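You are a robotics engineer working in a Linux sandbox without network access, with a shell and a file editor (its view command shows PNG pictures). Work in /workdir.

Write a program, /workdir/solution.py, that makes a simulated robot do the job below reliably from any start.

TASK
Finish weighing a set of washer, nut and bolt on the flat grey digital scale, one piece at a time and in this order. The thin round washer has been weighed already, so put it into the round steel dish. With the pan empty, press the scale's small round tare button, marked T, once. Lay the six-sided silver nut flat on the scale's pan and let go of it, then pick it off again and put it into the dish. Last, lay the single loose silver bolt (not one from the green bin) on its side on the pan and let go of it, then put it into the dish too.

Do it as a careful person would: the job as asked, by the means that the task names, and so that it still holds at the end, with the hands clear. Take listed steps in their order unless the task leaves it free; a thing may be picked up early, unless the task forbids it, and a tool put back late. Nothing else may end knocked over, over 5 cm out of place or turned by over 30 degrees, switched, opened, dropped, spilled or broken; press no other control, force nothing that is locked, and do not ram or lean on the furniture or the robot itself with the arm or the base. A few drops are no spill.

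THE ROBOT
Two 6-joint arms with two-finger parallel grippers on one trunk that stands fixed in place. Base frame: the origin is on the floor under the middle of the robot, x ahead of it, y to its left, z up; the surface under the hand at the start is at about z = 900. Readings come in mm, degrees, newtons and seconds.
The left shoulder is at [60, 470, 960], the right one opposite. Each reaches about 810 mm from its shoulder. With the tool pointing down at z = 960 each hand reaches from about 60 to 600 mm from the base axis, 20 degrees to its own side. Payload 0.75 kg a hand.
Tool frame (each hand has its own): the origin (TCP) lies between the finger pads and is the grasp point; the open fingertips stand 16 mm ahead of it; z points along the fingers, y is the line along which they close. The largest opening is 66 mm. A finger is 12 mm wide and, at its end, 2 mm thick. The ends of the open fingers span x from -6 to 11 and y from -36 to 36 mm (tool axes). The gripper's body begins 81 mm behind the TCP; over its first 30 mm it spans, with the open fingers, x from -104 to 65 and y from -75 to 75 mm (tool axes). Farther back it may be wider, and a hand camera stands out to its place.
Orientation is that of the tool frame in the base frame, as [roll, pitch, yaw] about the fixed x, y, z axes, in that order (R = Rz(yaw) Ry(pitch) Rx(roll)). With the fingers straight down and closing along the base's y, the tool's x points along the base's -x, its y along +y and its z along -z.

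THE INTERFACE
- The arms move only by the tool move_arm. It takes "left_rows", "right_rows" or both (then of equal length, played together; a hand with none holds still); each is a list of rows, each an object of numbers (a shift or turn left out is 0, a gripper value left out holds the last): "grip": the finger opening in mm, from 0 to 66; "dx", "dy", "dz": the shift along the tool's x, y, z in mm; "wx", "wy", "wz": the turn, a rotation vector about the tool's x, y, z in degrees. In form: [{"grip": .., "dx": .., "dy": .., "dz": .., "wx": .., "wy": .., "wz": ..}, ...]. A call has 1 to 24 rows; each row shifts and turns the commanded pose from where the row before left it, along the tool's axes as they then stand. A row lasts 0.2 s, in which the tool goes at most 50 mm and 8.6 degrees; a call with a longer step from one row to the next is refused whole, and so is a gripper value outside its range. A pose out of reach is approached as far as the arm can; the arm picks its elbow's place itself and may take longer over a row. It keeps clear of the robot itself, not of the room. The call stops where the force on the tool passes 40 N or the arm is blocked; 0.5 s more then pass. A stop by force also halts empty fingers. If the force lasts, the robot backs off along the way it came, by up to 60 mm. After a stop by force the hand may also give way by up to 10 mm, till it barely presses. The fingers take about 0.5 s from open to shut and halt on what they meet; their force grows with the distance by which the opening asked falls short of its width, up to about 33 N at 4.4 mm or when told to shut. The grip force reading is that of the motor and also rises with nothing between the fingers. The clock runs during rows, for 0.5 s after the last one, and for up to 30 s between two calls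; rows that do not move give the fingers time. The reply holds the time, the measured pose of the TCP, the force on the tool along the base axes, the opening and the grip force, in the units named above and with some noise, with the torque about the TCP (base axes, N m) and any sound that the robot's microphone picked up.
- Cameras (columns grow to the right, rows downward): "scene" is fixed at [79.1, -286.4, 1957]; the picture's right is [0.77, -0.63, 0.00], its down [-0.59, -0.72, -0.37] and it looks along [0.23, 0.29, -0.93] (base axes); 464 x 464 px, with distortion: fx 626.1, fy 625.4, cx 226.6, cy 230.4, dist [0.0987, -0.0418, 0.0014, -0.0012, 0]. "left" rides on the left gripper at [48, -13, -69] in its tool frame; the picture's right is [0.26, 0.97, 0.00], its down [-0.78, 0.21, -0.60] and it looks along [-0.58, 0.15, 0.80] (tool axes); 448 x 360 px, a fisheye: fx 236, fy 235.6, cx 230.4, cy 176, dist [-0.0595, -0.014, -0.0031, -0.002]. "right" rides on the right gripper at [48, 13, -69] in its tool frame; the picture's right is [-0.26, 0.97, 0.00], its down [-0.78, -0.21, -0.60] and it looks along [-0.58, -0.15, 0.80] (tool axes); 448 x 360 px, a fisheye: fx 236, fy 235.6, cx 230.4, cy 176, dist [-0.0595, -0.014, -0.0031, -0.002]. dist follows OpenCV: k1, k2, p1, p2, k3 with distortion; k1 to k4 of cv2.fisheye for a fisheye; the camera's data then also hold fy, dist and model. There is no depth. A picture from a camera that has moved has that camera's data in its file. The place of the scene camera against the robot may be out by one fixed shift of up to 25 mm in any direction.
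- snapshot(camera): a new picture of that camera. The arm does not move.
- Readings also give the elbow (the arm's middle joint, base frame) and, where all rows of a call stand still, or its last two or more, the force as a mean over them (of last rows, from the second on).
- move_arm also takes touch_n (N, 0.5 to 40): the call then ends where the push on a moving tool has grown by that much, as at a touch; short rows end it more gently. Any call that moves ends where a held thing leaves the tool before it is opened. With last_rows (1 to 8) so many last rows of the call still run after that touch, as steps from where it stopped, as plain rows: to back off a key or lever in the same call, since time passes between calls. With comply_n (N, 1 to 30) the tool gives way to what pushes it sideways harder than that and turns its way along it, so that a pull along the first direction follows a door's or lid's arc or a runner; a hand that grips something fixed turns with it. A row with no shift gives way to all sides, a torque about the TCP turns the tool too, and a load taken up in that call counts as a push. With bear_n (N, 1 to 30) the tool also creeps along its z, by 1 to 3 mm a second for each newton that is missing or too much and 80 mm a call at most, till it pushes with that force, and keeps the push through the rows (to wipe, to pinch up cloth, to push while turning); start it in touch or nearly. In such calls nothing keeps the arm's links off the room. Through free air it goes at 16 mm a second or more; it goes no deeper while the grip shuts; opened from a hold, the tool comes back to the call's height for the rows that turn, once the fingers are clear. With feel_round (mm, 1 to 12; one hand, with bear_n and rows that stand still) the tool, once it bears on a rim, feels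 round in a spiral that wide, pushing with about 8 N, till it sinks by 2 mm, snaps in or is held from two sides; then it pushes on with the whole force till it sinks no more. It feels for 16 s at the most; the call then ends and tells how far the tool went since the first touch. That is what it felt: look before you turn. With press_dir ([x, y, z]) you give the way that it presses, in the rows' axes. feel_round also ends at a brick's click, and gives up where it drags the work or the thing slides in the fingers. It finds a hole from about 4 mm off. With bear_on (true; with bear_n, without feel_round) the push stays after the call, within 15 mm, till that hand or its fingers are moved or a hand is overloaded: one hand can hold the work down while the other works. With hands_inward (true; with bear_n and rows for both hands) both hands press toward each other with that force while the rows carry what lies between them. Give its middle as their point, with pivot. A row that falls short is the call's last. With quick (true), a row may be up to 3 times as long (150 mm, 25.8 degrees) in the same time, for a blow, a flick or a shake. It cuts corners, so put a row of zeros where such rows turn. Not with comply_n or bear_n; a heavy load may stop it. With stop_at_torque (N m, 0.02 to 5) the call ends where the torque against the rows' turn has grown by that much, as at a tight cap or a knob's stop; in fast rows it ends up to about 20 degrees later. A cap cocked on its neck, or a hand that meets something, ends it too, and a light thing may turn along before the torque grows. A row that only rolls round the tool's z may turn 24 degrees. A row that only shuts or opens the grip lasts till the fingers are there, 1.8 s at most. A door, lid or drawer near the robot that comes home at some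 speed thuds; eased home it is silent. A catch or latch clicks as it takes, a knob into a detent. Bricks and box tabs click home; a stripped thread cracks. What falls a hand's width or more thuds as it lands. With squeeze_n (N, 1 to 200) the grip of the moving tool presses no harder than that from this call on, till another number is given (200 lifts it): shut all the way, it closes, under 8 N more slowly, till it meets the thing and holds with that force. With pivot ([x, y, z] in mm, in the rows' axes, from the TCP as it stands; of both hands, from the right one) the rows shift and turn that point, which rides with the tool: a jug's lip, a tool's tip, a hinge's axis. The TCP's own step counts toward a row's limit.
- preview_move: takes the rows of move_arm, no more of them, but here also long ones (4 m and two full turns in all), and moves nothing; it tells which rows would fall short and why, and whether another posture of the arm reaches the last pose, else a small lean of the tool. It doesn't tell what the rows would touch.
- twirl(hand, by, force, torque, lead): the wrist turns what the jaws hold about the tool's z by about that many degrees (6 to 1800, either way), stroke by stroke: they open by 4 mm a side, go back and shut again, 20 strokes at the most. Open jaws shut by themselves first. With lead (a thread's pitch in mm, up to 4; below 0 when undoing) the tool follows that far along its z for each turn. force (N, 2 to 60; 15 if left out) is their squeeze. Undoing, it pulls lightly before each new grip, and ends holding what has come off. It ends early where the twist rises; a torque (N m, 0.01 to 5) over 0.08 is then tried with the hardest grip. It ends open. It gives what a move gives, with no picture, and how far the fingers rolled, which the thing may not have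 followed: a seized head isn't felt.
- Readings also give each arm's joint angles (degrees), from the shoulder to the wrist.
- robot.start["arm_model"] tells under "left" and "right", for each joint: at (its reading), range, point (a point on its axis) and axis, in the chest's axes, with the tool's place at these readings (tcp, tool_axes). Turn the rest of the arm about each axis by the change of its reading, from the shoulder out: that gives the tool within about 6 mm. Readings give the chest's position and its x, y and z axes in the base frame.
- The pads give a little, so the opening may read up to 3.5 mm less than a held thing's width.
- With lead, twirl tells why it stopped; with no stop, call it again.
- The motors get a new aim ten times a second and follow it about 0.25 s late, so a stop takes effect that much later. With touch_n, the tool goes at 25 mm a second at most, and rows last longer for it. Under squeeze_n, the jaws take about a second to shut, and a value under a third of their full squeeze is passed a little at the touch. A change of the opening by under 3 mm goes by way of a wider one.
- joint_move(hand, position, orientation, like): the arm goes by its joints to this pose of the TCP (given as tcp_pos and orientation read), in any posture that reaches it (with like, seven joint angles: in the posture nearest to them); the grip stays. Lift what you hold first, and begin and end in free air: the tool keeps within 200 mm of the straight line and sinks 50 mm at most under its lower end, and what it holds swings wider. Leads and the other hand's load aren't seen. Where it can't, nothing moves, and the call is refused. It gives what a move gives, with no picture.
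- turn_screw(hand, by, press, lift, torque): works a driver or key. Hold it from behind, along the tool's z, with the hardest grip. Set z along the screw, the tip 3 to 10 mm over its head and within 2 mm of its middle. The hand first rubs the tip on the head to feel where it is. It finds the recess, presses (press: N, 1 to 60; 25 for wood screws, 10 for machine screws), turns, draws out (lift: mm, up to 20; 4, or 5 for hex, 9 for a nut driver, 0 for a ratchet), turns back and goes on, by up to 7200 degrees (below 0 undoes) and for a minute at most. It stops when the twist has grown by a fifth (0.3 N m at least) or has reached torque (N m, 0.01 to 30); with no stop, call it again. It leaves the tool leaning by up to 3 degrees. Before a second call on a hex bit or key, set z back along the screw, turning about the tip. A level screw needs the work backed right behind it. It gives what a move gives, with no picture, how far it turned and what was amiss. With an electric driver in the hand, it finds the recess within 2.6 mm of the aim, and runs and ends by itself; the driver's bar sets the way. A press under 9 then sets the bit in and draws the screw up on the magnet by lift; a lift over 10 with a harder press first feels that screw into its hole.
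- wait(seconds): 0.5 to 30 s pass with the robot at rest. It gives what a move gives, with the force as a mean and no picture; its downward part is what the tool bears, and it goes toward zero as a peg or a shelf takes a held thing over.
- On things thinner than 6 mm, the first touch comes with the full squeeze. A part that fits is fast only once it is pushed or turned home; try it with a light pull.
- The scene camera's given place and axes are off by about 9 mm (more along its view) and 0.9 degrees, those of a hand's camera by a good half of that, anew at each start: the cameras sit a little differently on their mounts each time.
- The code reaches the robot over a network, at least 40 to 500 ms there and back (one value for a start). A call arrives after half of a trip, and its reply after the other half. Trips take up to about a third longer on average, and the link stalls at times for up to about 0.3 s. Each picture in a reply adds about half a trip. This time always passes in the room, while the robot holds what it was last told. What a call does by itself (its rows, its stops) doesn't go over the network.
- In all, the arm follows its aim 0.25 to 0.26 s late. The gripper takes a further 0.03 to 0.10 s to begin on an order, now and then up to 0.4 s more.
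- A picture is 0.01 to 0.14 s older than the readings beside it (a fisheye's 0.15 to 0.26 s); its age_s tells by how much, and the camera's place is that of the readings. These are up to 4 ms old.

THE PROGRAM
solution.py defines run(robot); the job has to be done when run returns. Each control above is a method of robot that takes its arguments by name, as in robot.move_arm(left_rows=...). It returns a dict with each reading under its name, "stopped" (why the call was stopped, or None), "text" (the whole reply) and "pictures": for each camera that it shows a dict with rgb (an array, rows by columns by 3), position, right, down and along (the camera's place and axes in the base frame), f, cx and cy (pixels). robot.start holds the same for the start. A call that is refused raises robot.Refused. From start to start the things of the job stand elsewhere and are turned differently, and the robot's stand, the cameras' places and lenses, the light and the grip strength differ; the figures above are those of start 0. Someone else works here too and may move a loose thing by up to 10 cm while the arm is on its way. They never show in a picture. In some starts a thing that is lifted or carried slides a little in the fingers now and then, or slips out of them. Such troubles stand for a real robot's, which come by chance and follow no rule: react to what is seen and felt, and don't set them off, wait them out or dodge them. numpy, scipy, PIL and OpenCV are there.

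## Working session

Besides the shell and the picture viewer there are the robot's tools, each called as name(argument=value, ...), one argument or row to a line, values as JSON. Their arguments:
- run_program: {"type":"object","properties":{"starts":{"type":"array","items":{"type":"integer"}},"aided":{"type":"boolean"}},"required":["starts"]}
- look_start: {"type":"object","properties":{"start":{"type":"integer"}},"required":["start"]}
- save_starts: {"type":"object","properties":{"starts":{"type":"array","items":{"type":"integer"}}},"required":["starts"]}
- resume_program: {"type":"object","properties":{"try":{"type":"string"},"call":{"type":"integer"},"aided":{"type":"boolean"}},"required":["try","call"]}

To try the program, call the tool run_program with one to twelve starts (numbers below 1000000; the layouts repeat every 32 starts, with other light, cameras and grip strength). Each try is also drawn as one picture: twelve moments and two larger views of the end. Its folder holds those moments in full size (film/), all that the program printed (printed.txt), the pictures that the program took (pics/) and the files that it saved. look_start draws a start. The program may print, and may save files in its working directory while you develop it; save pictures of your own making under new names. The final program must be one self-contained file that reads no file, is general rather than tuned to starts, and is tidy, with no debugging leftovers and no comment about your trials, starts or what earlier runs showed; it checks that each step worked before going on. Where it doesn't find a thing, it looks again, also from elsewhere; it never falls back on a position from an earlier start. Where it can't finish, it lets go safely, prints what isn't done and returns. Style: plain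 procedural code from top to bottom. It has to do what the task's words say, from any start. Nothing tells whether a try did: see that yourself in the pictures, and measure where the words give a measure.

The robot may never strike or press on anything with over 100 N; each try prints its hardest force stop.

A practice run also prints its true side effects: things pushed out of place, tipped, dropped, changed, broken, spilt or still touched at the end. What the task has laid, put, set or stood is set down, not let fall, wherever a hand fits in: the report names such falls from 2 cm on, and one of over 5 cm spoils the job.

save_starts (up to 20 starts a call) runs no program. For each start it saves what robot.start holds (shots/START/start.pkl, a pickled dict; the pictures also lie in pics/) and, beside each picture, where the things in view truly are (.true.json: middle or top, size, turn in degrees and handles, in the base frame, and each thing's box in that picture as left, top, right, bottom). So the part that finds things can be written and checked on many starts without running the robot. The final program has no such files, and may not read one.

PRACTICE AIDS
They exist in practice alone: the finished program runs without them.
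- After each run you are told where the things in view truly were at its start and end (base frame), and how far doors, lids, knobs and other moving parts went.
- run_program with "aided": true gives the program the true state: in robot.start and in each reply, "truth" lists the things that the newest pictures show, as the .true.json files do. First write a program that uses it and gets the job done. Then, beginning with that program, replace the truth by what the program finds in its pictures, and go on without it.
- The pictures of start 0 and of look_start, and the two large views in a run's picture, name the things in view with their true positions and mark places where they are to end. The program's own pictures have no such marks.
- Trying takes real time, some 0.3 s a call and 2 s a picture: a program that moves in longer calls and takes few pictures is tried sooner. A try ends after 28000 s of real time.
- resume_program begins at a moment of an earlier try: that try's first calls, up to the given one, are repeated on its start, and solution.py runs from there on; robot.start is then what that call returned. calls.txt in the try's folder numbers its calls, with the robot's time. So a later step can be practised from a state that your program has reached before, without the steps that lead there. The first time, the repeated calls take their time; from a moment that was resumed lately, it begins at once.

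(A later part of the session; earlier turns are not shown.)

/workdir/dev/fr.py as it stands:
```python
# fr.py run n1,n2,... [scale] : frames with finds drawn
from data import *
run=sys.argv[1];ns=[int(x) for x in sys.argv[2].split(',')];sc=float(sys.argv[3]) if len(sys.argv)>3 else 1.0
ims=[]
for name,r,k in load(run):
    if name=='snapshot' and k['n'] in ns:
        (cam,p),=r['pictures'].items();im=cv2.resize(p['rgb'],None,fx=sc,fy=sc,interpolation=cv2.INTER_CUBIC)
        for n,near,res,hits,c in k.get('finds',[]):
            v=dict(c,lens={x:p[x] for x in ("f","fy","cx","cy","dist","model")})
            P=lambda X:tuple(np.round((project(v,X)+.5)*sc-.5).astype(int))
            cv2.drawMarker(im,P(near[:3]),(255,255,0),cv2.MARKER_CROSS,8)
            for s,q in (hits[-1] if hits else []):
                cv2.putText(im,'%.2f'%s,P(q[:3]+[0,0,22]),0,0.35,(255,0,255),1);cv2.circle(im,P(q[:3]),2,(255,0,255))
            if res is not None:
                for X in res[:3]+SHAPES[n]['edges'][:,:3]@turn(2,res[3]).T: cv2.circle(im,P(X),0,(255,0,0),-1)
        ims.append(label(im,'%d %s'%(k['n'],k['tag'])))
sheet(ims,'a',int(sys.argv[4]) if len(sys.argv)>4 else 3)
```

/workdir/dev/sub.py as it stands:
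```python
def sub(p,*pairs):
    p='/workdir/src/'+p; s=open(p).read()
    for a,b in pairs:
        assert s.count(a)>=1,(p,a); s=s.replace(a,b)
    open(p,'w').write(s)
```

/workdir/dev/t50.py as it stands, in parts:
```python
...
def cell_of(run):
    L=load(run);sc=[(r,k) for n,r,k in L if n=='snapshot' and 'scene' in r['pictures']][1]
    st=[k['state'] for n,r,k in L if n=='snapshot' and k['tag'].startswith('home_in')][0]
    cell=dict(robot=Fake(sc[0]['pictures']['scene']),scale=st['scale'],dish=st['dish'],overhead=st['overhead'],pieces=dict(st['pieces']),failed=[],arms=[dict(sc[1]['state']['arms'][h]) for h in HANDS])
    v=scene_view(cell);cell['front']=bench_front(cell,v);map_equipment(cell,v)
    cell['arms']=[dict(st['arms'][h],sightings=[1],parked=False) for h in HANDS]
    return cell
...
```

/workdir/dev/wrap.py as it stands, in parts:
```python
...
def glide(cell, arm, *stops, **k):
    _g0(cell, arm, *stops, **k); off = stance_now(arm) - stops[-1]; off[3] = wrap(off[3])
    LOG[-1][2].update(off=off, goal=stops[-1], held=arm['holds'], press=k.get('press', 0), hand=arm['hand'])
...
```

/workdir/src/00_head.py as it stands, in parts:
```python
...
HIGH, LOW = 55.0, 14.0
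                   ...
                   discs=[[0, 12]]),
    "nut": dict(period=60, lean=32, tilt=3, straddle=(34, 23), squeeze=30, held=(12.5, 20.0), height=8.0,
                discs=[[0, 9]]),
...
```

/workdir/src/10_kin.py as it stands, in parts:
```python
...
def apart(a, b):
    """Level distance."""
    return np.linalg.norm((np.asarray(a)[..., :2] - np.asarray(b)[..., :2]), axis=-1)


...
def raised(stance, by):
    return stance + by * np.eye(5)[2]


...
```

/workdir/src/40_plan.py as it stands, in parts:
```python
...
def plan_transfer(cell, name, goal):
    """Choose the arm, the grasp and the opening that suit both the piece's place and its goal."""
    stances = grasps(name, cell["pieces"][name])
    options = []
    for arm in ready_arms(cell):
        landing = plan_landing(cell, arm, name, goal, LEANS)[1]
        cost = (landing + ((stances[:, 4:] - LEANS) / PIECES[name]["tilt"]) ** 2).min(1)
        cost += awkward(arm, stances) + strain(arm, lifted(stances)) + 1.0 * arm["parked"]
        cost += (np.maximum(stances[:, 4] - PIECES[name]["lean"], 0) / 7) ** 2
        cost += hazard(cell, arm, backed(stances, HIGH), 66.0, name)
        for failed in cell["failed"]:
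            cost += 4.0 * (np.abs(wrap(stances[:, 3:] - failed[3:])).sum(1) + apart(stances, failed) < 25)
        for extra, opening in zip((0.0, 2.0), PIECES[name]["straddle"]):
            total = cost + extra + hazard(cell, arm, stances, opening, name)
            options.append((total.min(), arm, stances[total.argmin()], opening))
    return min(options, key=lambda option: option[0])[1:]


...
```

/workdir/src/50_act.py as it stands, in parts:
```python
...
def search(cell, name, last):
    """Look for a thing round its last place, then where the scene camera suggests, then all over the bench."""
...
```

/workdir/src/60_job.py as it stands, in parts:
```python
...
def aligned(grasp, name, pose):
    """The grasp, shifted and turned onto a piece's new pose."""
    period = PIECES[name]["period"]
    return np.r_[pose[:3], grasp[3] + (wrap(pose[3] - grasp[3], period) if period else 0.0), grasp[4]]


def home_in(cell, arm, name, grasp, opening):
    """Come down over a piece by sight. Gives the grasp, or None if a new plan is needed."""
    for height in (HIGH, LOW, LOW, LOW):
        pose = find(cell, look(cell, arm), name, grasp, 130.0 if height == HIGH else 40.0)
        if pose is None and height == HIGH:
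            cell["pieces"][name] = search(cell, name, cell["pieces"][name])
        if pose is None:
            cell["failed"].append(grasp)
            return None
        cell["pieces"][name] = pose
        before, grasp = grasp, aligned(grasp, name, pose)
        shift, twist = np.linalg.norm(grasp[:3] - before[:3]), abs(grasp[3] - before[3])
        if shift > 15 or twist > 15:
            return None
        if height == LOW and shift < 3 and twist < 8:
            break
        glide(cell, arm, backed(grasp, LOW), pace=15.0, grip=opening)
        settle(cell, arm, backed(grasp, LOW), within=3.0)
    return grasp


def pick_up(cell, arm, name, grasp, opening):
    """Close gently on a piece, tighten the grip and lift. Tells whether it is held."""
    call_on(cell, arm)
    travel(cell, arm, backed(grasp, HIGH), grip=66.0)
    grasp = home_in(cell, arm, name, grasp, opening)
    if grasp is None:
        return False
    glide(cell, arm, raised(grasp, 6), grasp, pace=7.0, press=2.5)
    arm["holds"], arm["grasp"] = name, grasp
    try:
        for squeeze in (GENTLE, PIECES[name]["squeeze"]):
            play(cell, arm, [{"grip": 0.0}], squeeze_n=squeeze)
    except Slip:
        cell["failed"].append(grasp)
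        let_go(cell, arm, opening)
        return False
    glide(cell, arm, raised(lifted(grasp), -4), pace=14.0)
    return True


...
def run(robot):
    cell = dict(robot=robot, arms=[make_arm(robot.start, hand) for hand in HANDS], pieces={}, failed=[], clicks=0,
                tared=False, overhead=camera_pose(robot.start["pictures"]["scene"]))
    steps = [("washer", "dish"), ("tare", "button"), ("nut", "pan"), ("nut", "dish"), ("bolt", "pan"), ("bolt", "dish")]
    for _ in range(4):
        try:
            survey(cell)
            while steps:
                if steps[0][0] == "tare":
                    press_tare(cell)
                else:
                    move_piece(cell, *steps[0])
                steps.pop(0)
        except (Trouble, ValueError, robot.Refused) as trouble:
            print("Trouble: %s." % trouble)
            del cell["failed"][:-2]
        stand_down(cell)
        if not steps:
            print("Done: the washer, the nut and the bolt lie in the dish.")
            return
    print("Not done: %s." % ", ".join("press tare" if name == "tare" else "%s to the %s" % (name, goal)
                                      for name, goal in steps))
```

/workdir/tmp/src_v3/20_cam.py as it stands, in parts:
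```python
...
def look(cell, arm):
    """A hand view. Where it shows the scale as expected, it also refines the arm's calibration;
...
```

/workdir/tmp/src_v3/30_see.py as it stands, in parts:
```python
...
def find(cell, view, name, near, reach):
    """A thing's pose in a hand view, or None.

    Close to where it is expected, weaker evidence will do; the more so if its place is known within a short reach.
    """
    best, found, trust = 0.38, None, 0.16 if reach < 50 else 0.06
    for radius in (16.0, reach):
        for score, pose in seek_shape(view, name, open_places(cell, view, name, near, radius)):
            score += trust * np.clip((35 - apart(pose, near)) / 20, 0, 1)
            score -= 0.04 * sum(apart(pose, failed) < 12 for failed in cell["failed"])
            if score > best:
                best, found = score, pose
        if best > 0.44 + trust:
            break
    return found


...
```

```bash
cd /workdir/runs; grep -v "look #" 023_start51/notes.txt | sed -n 1,52p | cut -c1-150; grep -v "look #" 023_start51/notes.txt | tail -32 | cut -c1-130
```

```text
   9.3 locate_scale [544.8, 109.9, -0.5]
   9.3 sight_from_afar dish [(0.77, [390.0, 111.0, 900.0, 0.0]), (0.15, [408.0, 144.0, 900.0, 0.0])]
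   9.3 sight_from_afar washer [(0.88, [535.0, 69.0, 918.0, 0.0]), (0.14, [531.0, 13.0, 918.0, 0.0])]
   9.3 sight_from_afar bolt [(0.47, [482.0, 260.0, 900.0, 135.0]), (0.22, [475.0, 295.0, 900.0, 60.0])]
   9.3 sight_from_afar nut [(1.03, [400.0, -123.0, 900.0, 0.0]), (0.46, [600.0, -276.0, 900.0, 0.0])]
  26.0 calibrate left [0.1, -0.1, 0.3, -2.2, 0.3, 2.5, -28.4, 15.6, -1.1] 4
  48.2 calibrate right [-0.8, -0.0, 0.4, 3.4, 1.0, 1.7, -25.8, 4.8, 3.2] 4
  48.2 plan_transfer washer dish left [535.1, 68.6, 918.0, 315.0, 35.0] 40
  64.0 find washer #22 in home_in washer d 0.4 [[0.67]]
  69.8 find washer #26 in home_in washer d 1.8 [[0.49]]
  79.3 pick_up washer held 22.3
  83.4 find dish #32 in approach_dish d 1.5 [[0.53]]
  95.3 find dish #39 in move_piece washer dish d 0.7 [[0.42], [0.42]]
  95.3 find washer #39 in move_piece washer dish d 2.8 [[0.75]]
  95.3 move_piece washer dish done
  95.3 plan_press left [490.5, 196.3, 921.0, 330.0, 15.0]
 105.6 SOUND 44 click
 108.0 plan_transfer nut pan right [399.6, -123.1, 900.0, 0.0, 45.0] 34
 118.2 find nut #48 in home_in nut d 4.9 [[0.61]]
 118.2 pick_up nut again
 118.2 plan_transfer nut pan right [404.3, -124.6, 900.0, 90.0, 45.0] 34
 126.2 find nut #51 in home_in nut d 1.4 [[0.51]]
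 129.7 find nut #53 in home_in nut NONE [[0.18, 0.09], [0.18, 0.09]]
 129.7 pick_up nut again
 129.7 plan_transfer nut pan right [403.5, -123.5, 900.0, 324.4, 45.0] 34
 140.2 find nut #56 in home_in nut d 0.9 [[0.48]]
 144.9 find nut #59 in home_in nut d 2.3 [[0.33], [0.33, 0.05]]
 148.4 find nut #61 in home_in nut d 0.7 [[0.58]]
 152.8 find nut #64 in home_in nut NONE [[0.26], [0.26]]
 152.8 pick_up nut again
 152.8 plan_transfer nut pan right [404.5, -126.1, 900.0, 86.6, 45.0] 34
 163.1 find nut #67 in home_in nut NONE [[0.36], [0.36, 0.13]]
 168.7 find nut #69 in search nut d 4.5 [[0.59]]
 168.7 search nut [401.6, -122.6, 900.0, 31.9]
 168.7 pick_up nut again
 168.7 plan_transfer nut pan right [401.6, -122.6, 900.0, 331.9, 45.0] 34
 175.1 find nut #71 in home_in nut d 3.1 [[0.51], [0.51, 0.18]]
 178.7 find nut #73 in home_in nut NONE [[0.26], [0.26, 0.04]]
 178.7 pick_up nut again
 178.7 plan_transfer nut pan right [403.1, -125.4, 900.0, 25.5, 40.0] 34
 185.4 find nut #75 in home_in nut NONE [[0.3], [0.3, 0.05]]
 189.8 find nut #77 in search nut d 3.2 [[0.66]]
 189.8 search nut [401.9, -122.4, 900.0, 26.2]
 189.8 pick_up nut again
 189.8 plan_transfer nut pan right [401.9, -122.4, 900.0, 86.2, 45.0] 34
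 194.4 find nut #79 in home_in nut NONE [[0.4], [0.4, 0.14]]
 200.2 find nut #81 in search nut d 0.2 [[0.6], [0.6, 0.13]]
 200.2 search nut [401.9, -122.1, 900.0, 27.0]
 200.2 pick_up nut again
 200.2 plan_transfer nut pan right [401.9, -122.1, 900.0, 27.0, 40.0] 34
 204.9 find nut #83 in home_in nut NONE [[0.27], [0.27, 0.05]]
 209.3 find nut #85 in search nut NONE [[0.55], [0.55, 0.13]]
 777.0 pick_up nut held 15.1
 794.9 find nut #295 in move_piece nut pan d 8.0 [[0.4], [0.4, 0.06]]
 794.9 move_piece nut pan done
 794.9 plan_transfer nut dish left [486.9, 39.0, 918.0, 343.5, 40.0] 34
 811.0 find nut #300 in home_in nut d 1.6 [[0.55]]
 815.6 find nut #303 in home_in nut NONE [[0.14], [0.14, 0.07]]
 815.6 pick_up nut again
 815.6 plan_transfer nut dish left [485.4, 38.4, 918.0, 284.6, 40.0] 34
 822.2 find nut #305 in home_in nut d 66.2 [[0.01], [0.76, 0.19]]
 822.2 pick_up nut again
 822.2 plan_transfer nut dish left [520.4, 94.7, 918.0, 333.0, 30.0] 34
 827.8 find nut #307 in home_in nut d 0.2 [[0.63]]
 830.9 find nut #309 in home_in nut d 0.2 [[0.63]]
 841.1 pick_up nut held 15.4
 845.2 find dish #315 in approach_dish d 1.3 [[0.78]]
 857.3 find dish #322 in move_piece nut dish d 0.6 [[0.73]]
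 857.3 find nut #322 in move_piece nut dish d 0.2 [[0.54]]
 857.3 move_piece nut dish done
 857.3 plan_transfer bolt pan left [481.6, 259.9, 900.0, 315.0, 30.0] 28
 861.8 find bolt #324 in home_in bolt d 1.5 [[0.61]]
 865.2 find bolt #326 in home_in bolt d 0.4 [[0.61]]
 876.2 pick_up bolt held 8.3
 893.9 find bolt #338 in move_piece bolt pan d 1.1 [[0.62]]
 893.9 move_piece bolt pan done
 893.9 plan_transfer bolt dish left [525.9, 108.7, 918.0, 330.0, 30.0] 28
 896.9 find bolt #340 in home_in bolt d 0.4 [[0.63]]
 900.5 find bolt #342 in home_in bolt d 0.4 [[0.48]]
 911.0 pick_up bolt held 8.6
 915.0 find dish #348 in approach_dish d 0.6 [[0.85]]
 927.5 find dish #355 in move_piece bolt dish d 0.6 [[0.81]]
 927.5 find bolt #355 in move_piece bolt dish d 1.1 [[0.64]]
 927.5 move_piece bolt dish done
```

```bash
cd /workdir/dev; python3 fr.py 023_start51 48,51,53,59,64,67,73,75 1 4
```

```text
(no output)
```

View /workdir/tmp/a.png

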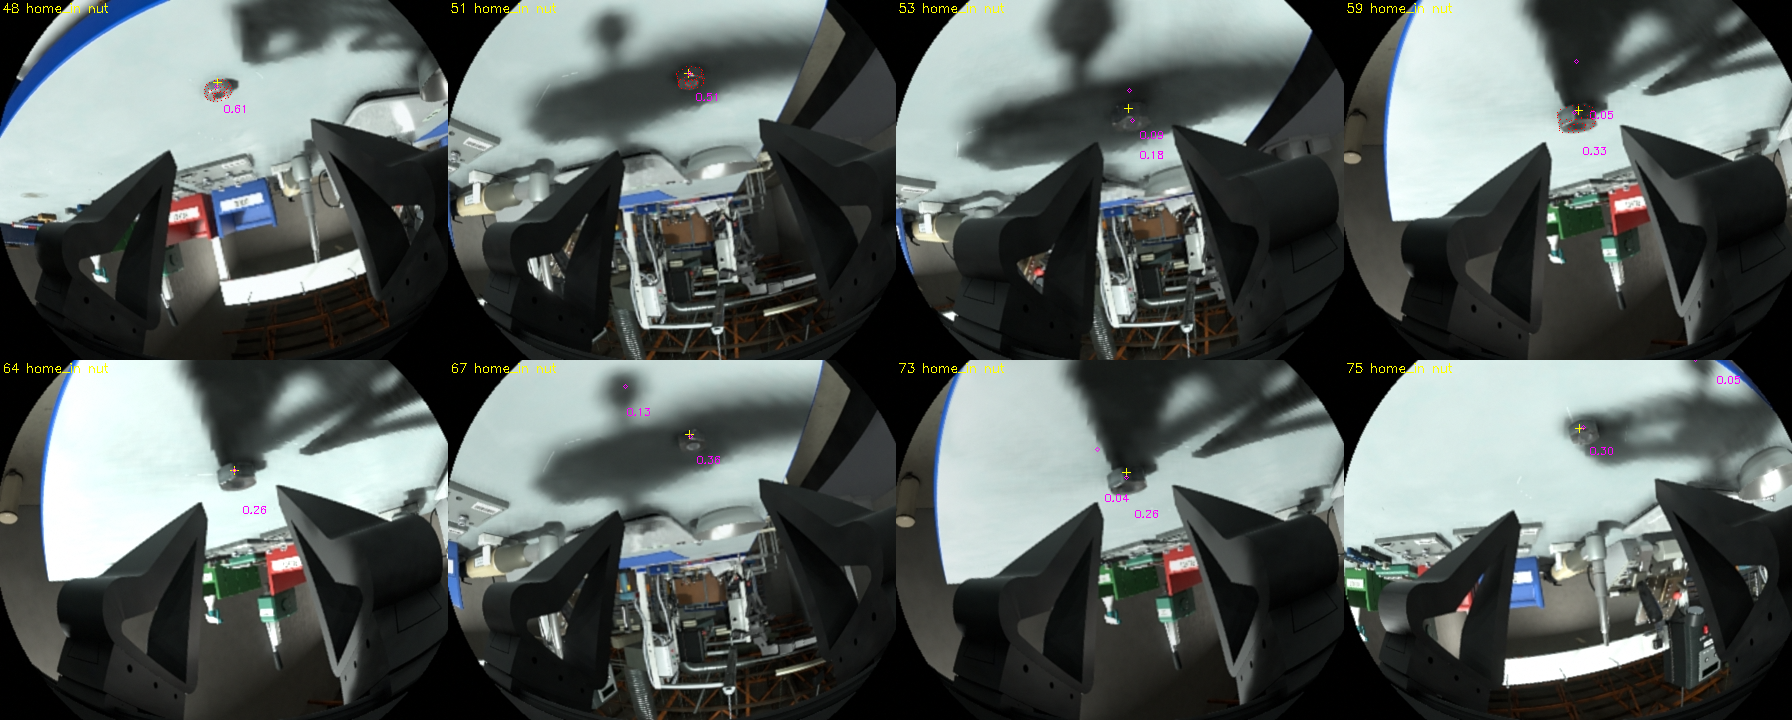

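```bash
cd /workdir/dev; python3 - <<'E'
from sub import sub
sub('00_head.py',('lean=32, tilt=3,','lean=32, tilt=5,'))
sub('30_see.py',
('score -= 0.04 * sum(apart(pose, failed) < 12 for failed in cell["failed"])','score -= 0.04 * min(sum(apart(pose, failed) < 12 for failed in cell["failed"]), 3)'),
('''    Close to where it is expected, weaker evidence will do; the more so if its place is known within a short reach.
''','''    Close to where it is expected, weaker evidence will do; the more so if its place is known within a short reach.
    Where grasps have failed, it takes more.
'''))
sub('40_plan.py',('for failed in cell["failed"]:','for failed in cell["failed"] + cell["unseen"]:'))
sub('60_job.py',
('''    """Come down over a piece by sight. Gives the grasp, or None if a new plan is needed."""
    for height in (HIGH, LOW, LOW, LOW):
        pose = find(cell, look(cell, arm), name, grasp, 130.0 if height == HIGH else 40.0)
        if pose is None and height == HIGH:
            cell["pieces"][name] = search(cell, name, cell["pieces"][name])
        if pose is None:
            cell["failed"].append(grasp)
            return None
        cell["pieces"][name] = pose
        before, grasp = grasp, aligned(grasp, name, pose)
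''','''    """Come down over a piece by sight. Gives the grasp, or None if a new plan is needed.

    Where the hand's shadow hides a piece that other views keep showing in the same place, it goes by those.
    """
    in_shadow = sum(apart(grasp, unseen) < 8 for unseen in cell["unseen"]) >= 2
    for height in (HIGH, LOW, LOW, LOW):
        pose = find(cell, look(cell, arm), name, grasp, 130.0 if height == HIGH else 40.0)
        if pose is not None:
            cell["pieces"][name] = pose
        elif not in_shadow:
            if height == HIGH:
                cell["pieces"][name] = search(cell, name, cell["pieces"][name])
            cell["unseen"].append(grasp)
            return None
        before, grasp = grasp, aligned(grasp, name, cell["pieces"][name])
'''),
('''        return False
    glide(cell, arm, raised(lifted''','''        return False
    glide(cell, arm, raised(lifted'''),
('''    arm["holds"], arm["grasp"] = name, grasp
    try:''','''    arm["holds"], arm["grasp"], cell["unseen"] = name, grasp, []
    try:'''),
('''pieces={}, failed=[], clicks=0,
                tared=False, overhead''','''pieces={}, failed=[], unseen=[],
                clicks=0, tared=False, overhead'''))
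E
sed -i 's/failed=\[\],arms/failed=[],unseen=[],arms/' t50.py; ./build.sh dev/wrap.py; python3 t50.py 023_start51 023_start19 023_start83 2>&1 | cut -c1-200
```

```text
1543 solution.py
023_start51 washer left [535.  69. 918. 315.  35.] 40 [-39. -37.  46.  -3.  46.   6.] [0.7]
023_start51 nut right [ 400. -123.  900.    0.   40.] 34 [ 56. -59.  90. -52.  44.  85.] [0.]
023_start51 bolt left [482. 260. 900. 315.  30.] 28 [-22. -62.  89. -17.  36.  33.] [0.]
023_start19 washer left [557.  56. 918. 315.  35.] 40 [-38. -37.  45.  -3.  47.   7.] [0.8]
023_start19 nut right [ 424. -137.  900.    0.   40.] 34 [ 56. -59.  89. -52.  44.  85.] [0.]
023_start19 bolt left [500. 250. 900. 300.  30.] 28 [-19. -60.  86. -26.  44.  56.] [0.]
023_start83 washer left [576.  66. 918. 315.  35.] 40 [-38. -37.  46.  -4.  46.   8.] [0.8]
023_start83 nut right [ 442. -129.  900.    0.   40.] 34 [ 56. -59.  89. -52.  44.  85.] [0.]
023_start83 bolt left [518. 256. 900. 315.  30.] 28 [-22. -61.  89. -18.  36.  35.] [0.]
```

run_program(
  starts=[51,115,147,193],
)

```text
start 51: the program ran to its end; ended at 287 s after 121 calls; force stops 0; side effects: none; picture: runs/024_start51/film.png
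truly, at the start (base frame, mm): washer middle [571.0, 59.0, 919.0], turned 70.0 degrees; steel parts dish middle [425.0, 100.0, 915.0], turned 0.0 degrees; digital scale tare button middle [525.0, 186.0, 919.0], slid to -0.0 (shut 0.0, open 2.0); nut middle [437.0, -134.0, 904.0], turned 146.0 degrees; digital scale pan top [580.0, 82.0, 918.0], turned -180.0 degrees; bolt middle [515.0, 252.0, 909.0], turned -53.0 degrees; digital scale middle [580.0, 100.0, 909.0], turned -180.0 degrees; beige nutrunner bit middle [631.0, -69.0, 1003.0], turned to 0.0 degrees (shut 0.0, open 360.0); work bench fixture clamp middle [737.0, 103.0, 1013.0], turned to 31.0 degrees (shut 0.0, open 95.0)
truly, at the end (base frame, mm): washer middle [443.0, 79.0, 905.0], turned 57.0 degrees; steel parts dish middle [425.0, 100.0, 915.0], turned 0.0 degrees; digital scale tare button middle [525.0, 186.0, 919.0], slid to -0.0 (shut 0.0, open 2.0); nut middle [419.0, 89.0, 908.0], turned 90.0 degrees; digital scale pan top [580.0, 82.0, 918.0], turned 180.0 degrees; bolt middle [429.0, 120.0, 913.0], turned -30.0 degrees; rubber stamp middle [660.0, -690.0, 939.0], turned 0.0 degrees; link arm middle [717.0, -580.0, 907.0], turned 0.0 degrees; silver link arm bush middle [760.0, -580.0, 920.0], slid to 0.0 (shut 0.0, open 10.0); latch plate middle [676.0, -350.0, 906.0], turned 0.0 degrees; ink pad middle [680.0, -810.0, 908.0], turned 0.0 degrees; microfibre cloth middle [776.0, 561.0, 903.0]
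truly, parts that move: digital scale tare button slides from 0 (shut) to 2 (open) mm: -0 at the start, -0 to 2 on the way, -0 at the end; beige nutrunner bit turns from 0 (shut) to 360 (open) degrees: 0 at the start, 0 to 0 on the way, 0 at the end; work bench fixture clamp turns from 0 (shut) to 95 (open) degrees: 31 at the start, 31 to 31 on the way, 31 at the end; work bench fixture swing stop turns from -90 (shut) to 0 (open) degrees: -90 at the start, -90 to -90 on the way, -90 at the end; latch plate left screw turns from 0 (shut) to 1080 (open) degrees: 0 at the start, 0 to 0 on the way, 0 at the end; latch plate right screw turns from 0 (shut) to 1080 (open) degrees: 0 at the start, 0 to 0 on the way, 0 at the end; latch plate left screw turns from 0 (shut) to 1080 (open) degrees: 0 at the start, 0 to 0 on the way, 0 at the end; latch plate right washer slides from 0 (shut) to 4 (open) mm: 0 at the start, 0 to 0 on the way, 0 at the end
Done: the washer, the nut and the bolt lie in the dish.

start 115: the program ran to its end; ended at 253 s after 120 calls; force stops 0; side effects: none; picture: runs/024_start115/film.png
truly, at the start (base frame, mm): washer middle [571.0, 59.0, 919.0], turned 70.0 degrees; steel parts dish middle [425.0, 100.0, 915.0], turned 0.0 degrees; digital scale tare button middle [525.0, 186.0, 919.0], slid to -0.0 (shut 0.0, open 2.0); nut middle [437.0, -134.0, 904.0], turned 146.0 degrees; digital scale pan top [580.0, 82.0, 918.0], turned -180.0 degrees; bolt middle [515.0, 252.0, 909.0], turned -53.0 degrees; beige nutrunner bit middle [631.0, -69.0, 1003.0], turned to 0.0 degrees (shut 0.0, open 360.0); digital scale middle [580.0, 100.0, 909.0], turned -180.0 degrees
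truly, at the end (base frame, mm): washer middle [444.0, 81.0, 905.0], turned 59.0 degrees; steel parts dish middle [425.0, 100.0, 915.0], turned 0.0 degrees; digital scale tare button middle [525.0, 186.0, 919.0], slid to -0.0 (shut 0.0, open 2.0); nut middle [436.0, 107.0, 908.0], turned 120.0 degrees; digital scale pan top [580.0, 82.0, 918.0], turned -180.0 degrees; bolt middle [406.0, 96.0, 913.0], turned -61.0 degrees; rubber stamp middle [660.0, -690.0, 939.0], turned 0.0 degrees; link arm middle [717.0, -580.0, 907.0], turned 0.0 degrees; latch plate middle [676.0, -350.0, 906.0], turned 0.0 degrees
truly, parts that move: digital scale tare button slides from 0 (shut) to 2 (open) mm: -0 at the start, -0 to 2 on the way, -0 at the end; beige nutrunner bit turns from 0 (shut) to 360 (open) degrees: 0 at the start, 0 to 0 on the way, 0 at the end; latch plate left screw turns from 0 (shut) to 1080 (open) degrees: 0 at the start, 0 to 0 on the way, 0 at the end; work bench fixture clamp turns from 0 (shut) to 95 (open) degrees: 31 at the start, 31 to 31 on the way, 31 at the end; work bench fixture swing stop turns from -90 (shut) to 0 (open) degrees: -90 at the start, -90 to -90 on the way, -90 at the end; latch plate right screw turns from 0 (shut) to 1080 (open) degrees: 0 at the start, 0 to 0 on the way, 0 at the end; inspection lamp switch turns from 0 (shut) to 90 (open) degrees: -0 at the start, -0 to -0 on the way, -0 at the end; latch plate left screw turns from 0 (shut) to 1080 (open) degrees: 0 at the start, 0 to 0 on the way, 0 at the end
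Done: the washer, the nut and the bolt lie in the dish.

start 147: the program ran to its end; ended at 350 s after 163 calls; force stops 0; side effects: none; picture: runs/024_start147/film.png
truly, at the start (base frame, mm): washer middle [571.0, 59.0, 919.0], turned 70.0 degrees; steel parts dish middle [425.0, 100.0, 915.0], turned 0.0 degrees; digital scale tare button middle [525.0, 186.0, 919.0], slid to -0.0 (shut 0.0, open 2.0); nut middle [437.0, -134.0, 904.0], turned 146.0 degrees; digital scale pan top [580.0, 82.0, 918.0], turned -180.0 degrees; bolt middle [515.0, 252.0, 909.0], turned -53.0 degrees; beige nutrunner bit middle [631.0, -69.0, 1003.0], turned to 0.0 degrees (shut 0.0, open 360.0); digital scale middle [580.0, 100.0, 909.0], turned -180.0 degrees
truly, at the end (base frame, mm): washer middle [444.0, 80.0, 905.0], turned 59.0 degrees; steel parts dish middle [424.0, 100.0, 915.0], turned 1.0 degrees; digital scale tare button middle [525.0, 186.0, 919.0], slid to -0.0 (shut 0.0, open 2.0); nut middle [418.0, 88.0, 908.0], turned -150.0 degrees; digital scale pan top [580.0, 82.0, 918.0], turned 180.0 degrees; bolt middle [425.0, 119.0, 910.0], turned -22.0 degrees; rubber stamp middle [660.0, -690.0, 939.0], turned 0.0 degrees; link arm middle [717.0, -580.0, 907.0], turned 0.0 degrees; link arm middle [717.0, -525.0, 907.0], turned 0.0 degrees; link arm middle [717.0, -470.0, 907.0], turned 0.0 degrees; latch plate middle [676.0, -350.0, 906.0], turned 0.0 degrees; silver link arm bush middle [760.0, -580.0, 920.0], slid to 0.0 (shut 0.0, open 10.0)
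truly, parts that move: digital scale tare button slides from 0 (shut) to 2 (open) mm: -0 at the start, -0 to 2 on the way, -0 at the end; beige nutrunner bit turns from 0 (shut) to 360 (open) degrees: 0 at the start, 0 to 0 on the way, 0 at the end; silver link arm bush slides from 0 (shut) to 10 (open) mm: 0 at the start, 0 to 0 on the way, 0 at the end; blue link arm bush slides from 0 (shut) to 10 (open) mm: 0 at the start, 0 to 0 on the way, 0 at the end; black link arm bush slides from 0 (shut) to 10 (open) mm: 0 at the start, 0 to 0 on the way, 0 at the end; work bench fixture clamp turns from 0 (shut) to 95 (open) degrees: 31 at the start, 31 to 31 on the way, 31 at the end; work bench fixture swing stop turns from -90 (shut) to 0 (open) degrees: -90 at the start, -90 to -90 on the way, -90 at the end; latch plate left screw turns from 0 (shut) to 1080 (open) degrees: 0 at the start, 0 to 0 on the way, 0 at the end
 117.6 find nut #51 in home_in nut NONE [[0.3], [0.31, 0.1]]
 122.5 search nut [441.5, -116.8, 900.0, 22.9]
 125.8 find nut #55 in home_in nut NONE [[0.19], [0.19, 0.06]]
 129.9 search nut [441.5, -116.5, 900.0, 30.0]
 260.6 STOPPED 123 stopped in row 12 (left hand): the held thing left the tool; the commanded pose is now the measured one
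 262.2 SLIP approach_dish the bolt slipped from the fingers
 267.3 find bolt #128 in move_piece bolt dish NONE [[0.32], [0.32, 0.31]]
 274.7 find bolt #130 in search bolt d 141.0 [[0.33], [0.43, 0.34]]
 274.7 search bolt [340.0, 5.9, 900.0, 279.2]
 285.2 find bolt #132 in home_in bolt NONE [[-0.03], [0.31]]
 289.3 find bolt #134 in search bolt NONE [[-0.02], [0.37, 0.32]]
 295.2 find bolt #136 in search bolt d 124.9 [[0.04], [0.43]]
 295.2 search bolt [431.2, 91.3, 904.0, -2.6]
 300.3 find bolt #138 in home_in bolt d 75.3 [[0.29], [0.6, 0.29]]
 314.9 find bolt #144 in home_in bolt NONE [[0.18], [0.18, 0.18]]
Done: the washer, the nut and the bolt lie in the dish.

start 193: the program ran to its end; ended at 247 s after 118 calls; force stops 0; side effects: none; picture: runs/024_start193/film.png
truly, at the start (base frame, mm): washer middle [532.0, -76.0, 919.0], turned -82.0 degrees; steel parts dish middle [305.0, -52.0, 915.0], turned 86.0 degrees; digital scale tare button middle [425.0, -14.0, 919.0], slid to -0.0 (shut 0.0, open 2.0); nut middle [370.0, -182.0, 904.0], turned -96.0 degrees; digital scale pan top [480.0, -118.0, 918.0], turned -180.0 degrees; bolt middle [446.0, 93.0, 909.0], turned -179.0 degrees; digital scale middle [480.0, -100.0, 909.0], turned -180.0 degrees; beige nutrunner bit middle [531.0, -269.0, 1003.0], turned to 0.0 degrees (shut 0.0, open 360.0); work bench fixture clamp middle [637.0, -97.0, 1013.0], turned to 31.0 degrees (shut 0.0, open 95.0)
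truly, at the end (base frame, mm): washer middle [324.0, -33.0, 905.0], turned -59.0 degrees; steel parts dish middle [305.0, -52.0, 915.0], turned 86.0 degrees; digital scale tare button middle [425.0, -14.0, 919.0], slid to -0.0 (shut 0.0, open 2.0); nut middle [323.0, -58.0, 908.0], turned -62.0 degrees; digital scale pan top [480.0, -118.0, 918.0], turned 180.0 degrees; bolt middle [298.0, -53.0, 913.0], turned 88.0 degrees; latch plate middle [576.0, -550.0, 906.0], turned 0.0 degrees; latch plate right screw middle [590.0, -570.0, 915.0], turned to 0.0 degrees (shut 0.0, open 1080.0); latch plate middle [571.0, -400.0, 906.0], turned 0.0 degrees; link arm middle [617.0, -670.0, 907.0], turned 0.0 degrees; link arm middle [617.0, -725.0, 907.0], turned 0.0 degrees; beige nutrunner bit middle [531.0, -269.0, 1003.0], turned to 0.0 degrees (shut 0.0, open 360.0); black link arm bush middle [660.0, -670.0, 920.0], slid to 0.0 (shut 0.0, open 10.0); blue link arm bush middle [660.0, -725.0, 920.0], slid to 0.0 (shut 0.0, open 10.0); link arm middle [617.0, -780.0, 907.0], turned 0.0 degrees; latch plate middle [696.0, -555.0, 906.0], turned 0.0 degrees
truly, parts that move: digital scale tare button slides from 0 (shut) to 2 (open) mm: -0 at the start, -0 to 2 on the way, -0 at the end; beige nutrunner bit turns from 0 (shut) to 360 (open) degrees: 0 at the start, 0 to 0 on the way, 0 at the end; work bench fixture clamp turns from 0 (shut) to 95 (open) degrees: 31 at the start, 31 to 31 on the way, 31 at the end; tester on key slides from 0 (shut) to 2 (open) mm: -0 at the start, -0 to -0 on the way, -0 at the end; tester zero key slides from 0 (shut) to 2 (open) mm: -0 at the start, -0 to -0 on the way, -0 at the end; blue link arm bush slides from 0 (shut) to 10 (open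) mm: 0 at the start, 0 to 0 on the way, 0 at the end; work bench fixture swing stop turns from -90 (shut) to 0 (open) degrees: -90 at the start, -90 to -90 on the way, -90 at the end; silver link arm bush slides from 0 (shut) to 10 (open) mm: 0 at the start, 0 to 0 on the way, 0 at the end
Done: the washer, the nut and the bolt lie in the dish.
```

```bash
cd /workdir/dev; grep -v "look #" ../runs/024_start147/notes.txt | tail -32 | cut -c1-130; python3 fr.py 024_start147 128,130,134,136,138,140,144,146 1 4
```

```text
 243.3 plan_transfer bolt dish left [563.2, 113.7, 918.0, 329.0, 30.0] 28
 245.5 find bolt #116 in home_in bolt d 0.5 [[0.67]]
 248.4 find bolt #118 in home_in bolt d 0.9 [[0.6]]
 257.5 pick_up bolt held 8.7
 260.6 STOPPED 123 stopped in row 12 (left hand): the held thing left the tool; the commanded pose is now the measured one
 262.2 SLIP approach_dish the bolt slipped from the fingers
 267.3 find dish #128 in move_piece bolt dish d 2.4 [[0.91]]
 267.3 find bolt #128 in move_piece bolt dish NONE [[0.32], [0.32, 0.31]]
 274.7 find bolt #130 in search bolt d 141.0 [[0.33], [0.43, 0.34]]
 274.7 search bolt [340.0, 5.9, 900.0, 279.2]
 274.7 plan_transfer bolt dish left [340.0, 5.9, 900.0, 279.2, 15.0] 28
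 285.2 find bolt #132 in home_in bolt NONE [[-0.03], [0.31]]
 289.3 find bolt #134 in search bolt NONE [[-0.02], [0.37, 0.32]]
 295.2 find bolt #136 in search bolt d 124.9 [[0.04], [0.43]]
 295.2 search bolt [431.2, 91.3, 904.0, -2.6]
 295.2 pick_up bolt again
 295.2 plan_transfer bolt dish left [431.2, 91.3, 904.0, -2.6, 20.0] 28
 300.3 find bolt #138 in home_in bolt d 75.3 [[0.29], [0.6, 0.29]]
 300.3 pick_up bolt again
 300.3 plan_transfer bolt dish left [501.0, 119.4, 918.0, 311.0, 20.0] 17
 308.7 find bolt #140 in home_in bolt d 7.7 [[0.45]]
 311.8 find bolt #142 in home_in bolt d 4.1 [[0.24], [0.24, 0.24]]
 314.9 find bolt #144 in home_in bolt NONE [[0.18], [0.18, 0.18]]
 314.9 pick_up bolt again
 314.9 plan_transfer bolt dish left [498.6, 116.6, 918.0, 327.9, 20.0] 17
 318.6 find bolt #146 in home_in bolt d 3.3 [[0.51]]
 321.7 find bolt #148 in home_in bolt d 2.2 [[0.32], [0.33, 0.32]]
 331.0 pick_up bolt held 8.8
 333.9 find dish #154 in approach_dish d 0.7 [[0.9]]
 344.5 find dish #161 in move_piece bolt dish d 0.4 [[0.94]]
 344.5 find bolt #161 in move_piece bolt dish d 3.6 [[0.65]]
 344.5 move_piece bolt dish done
```

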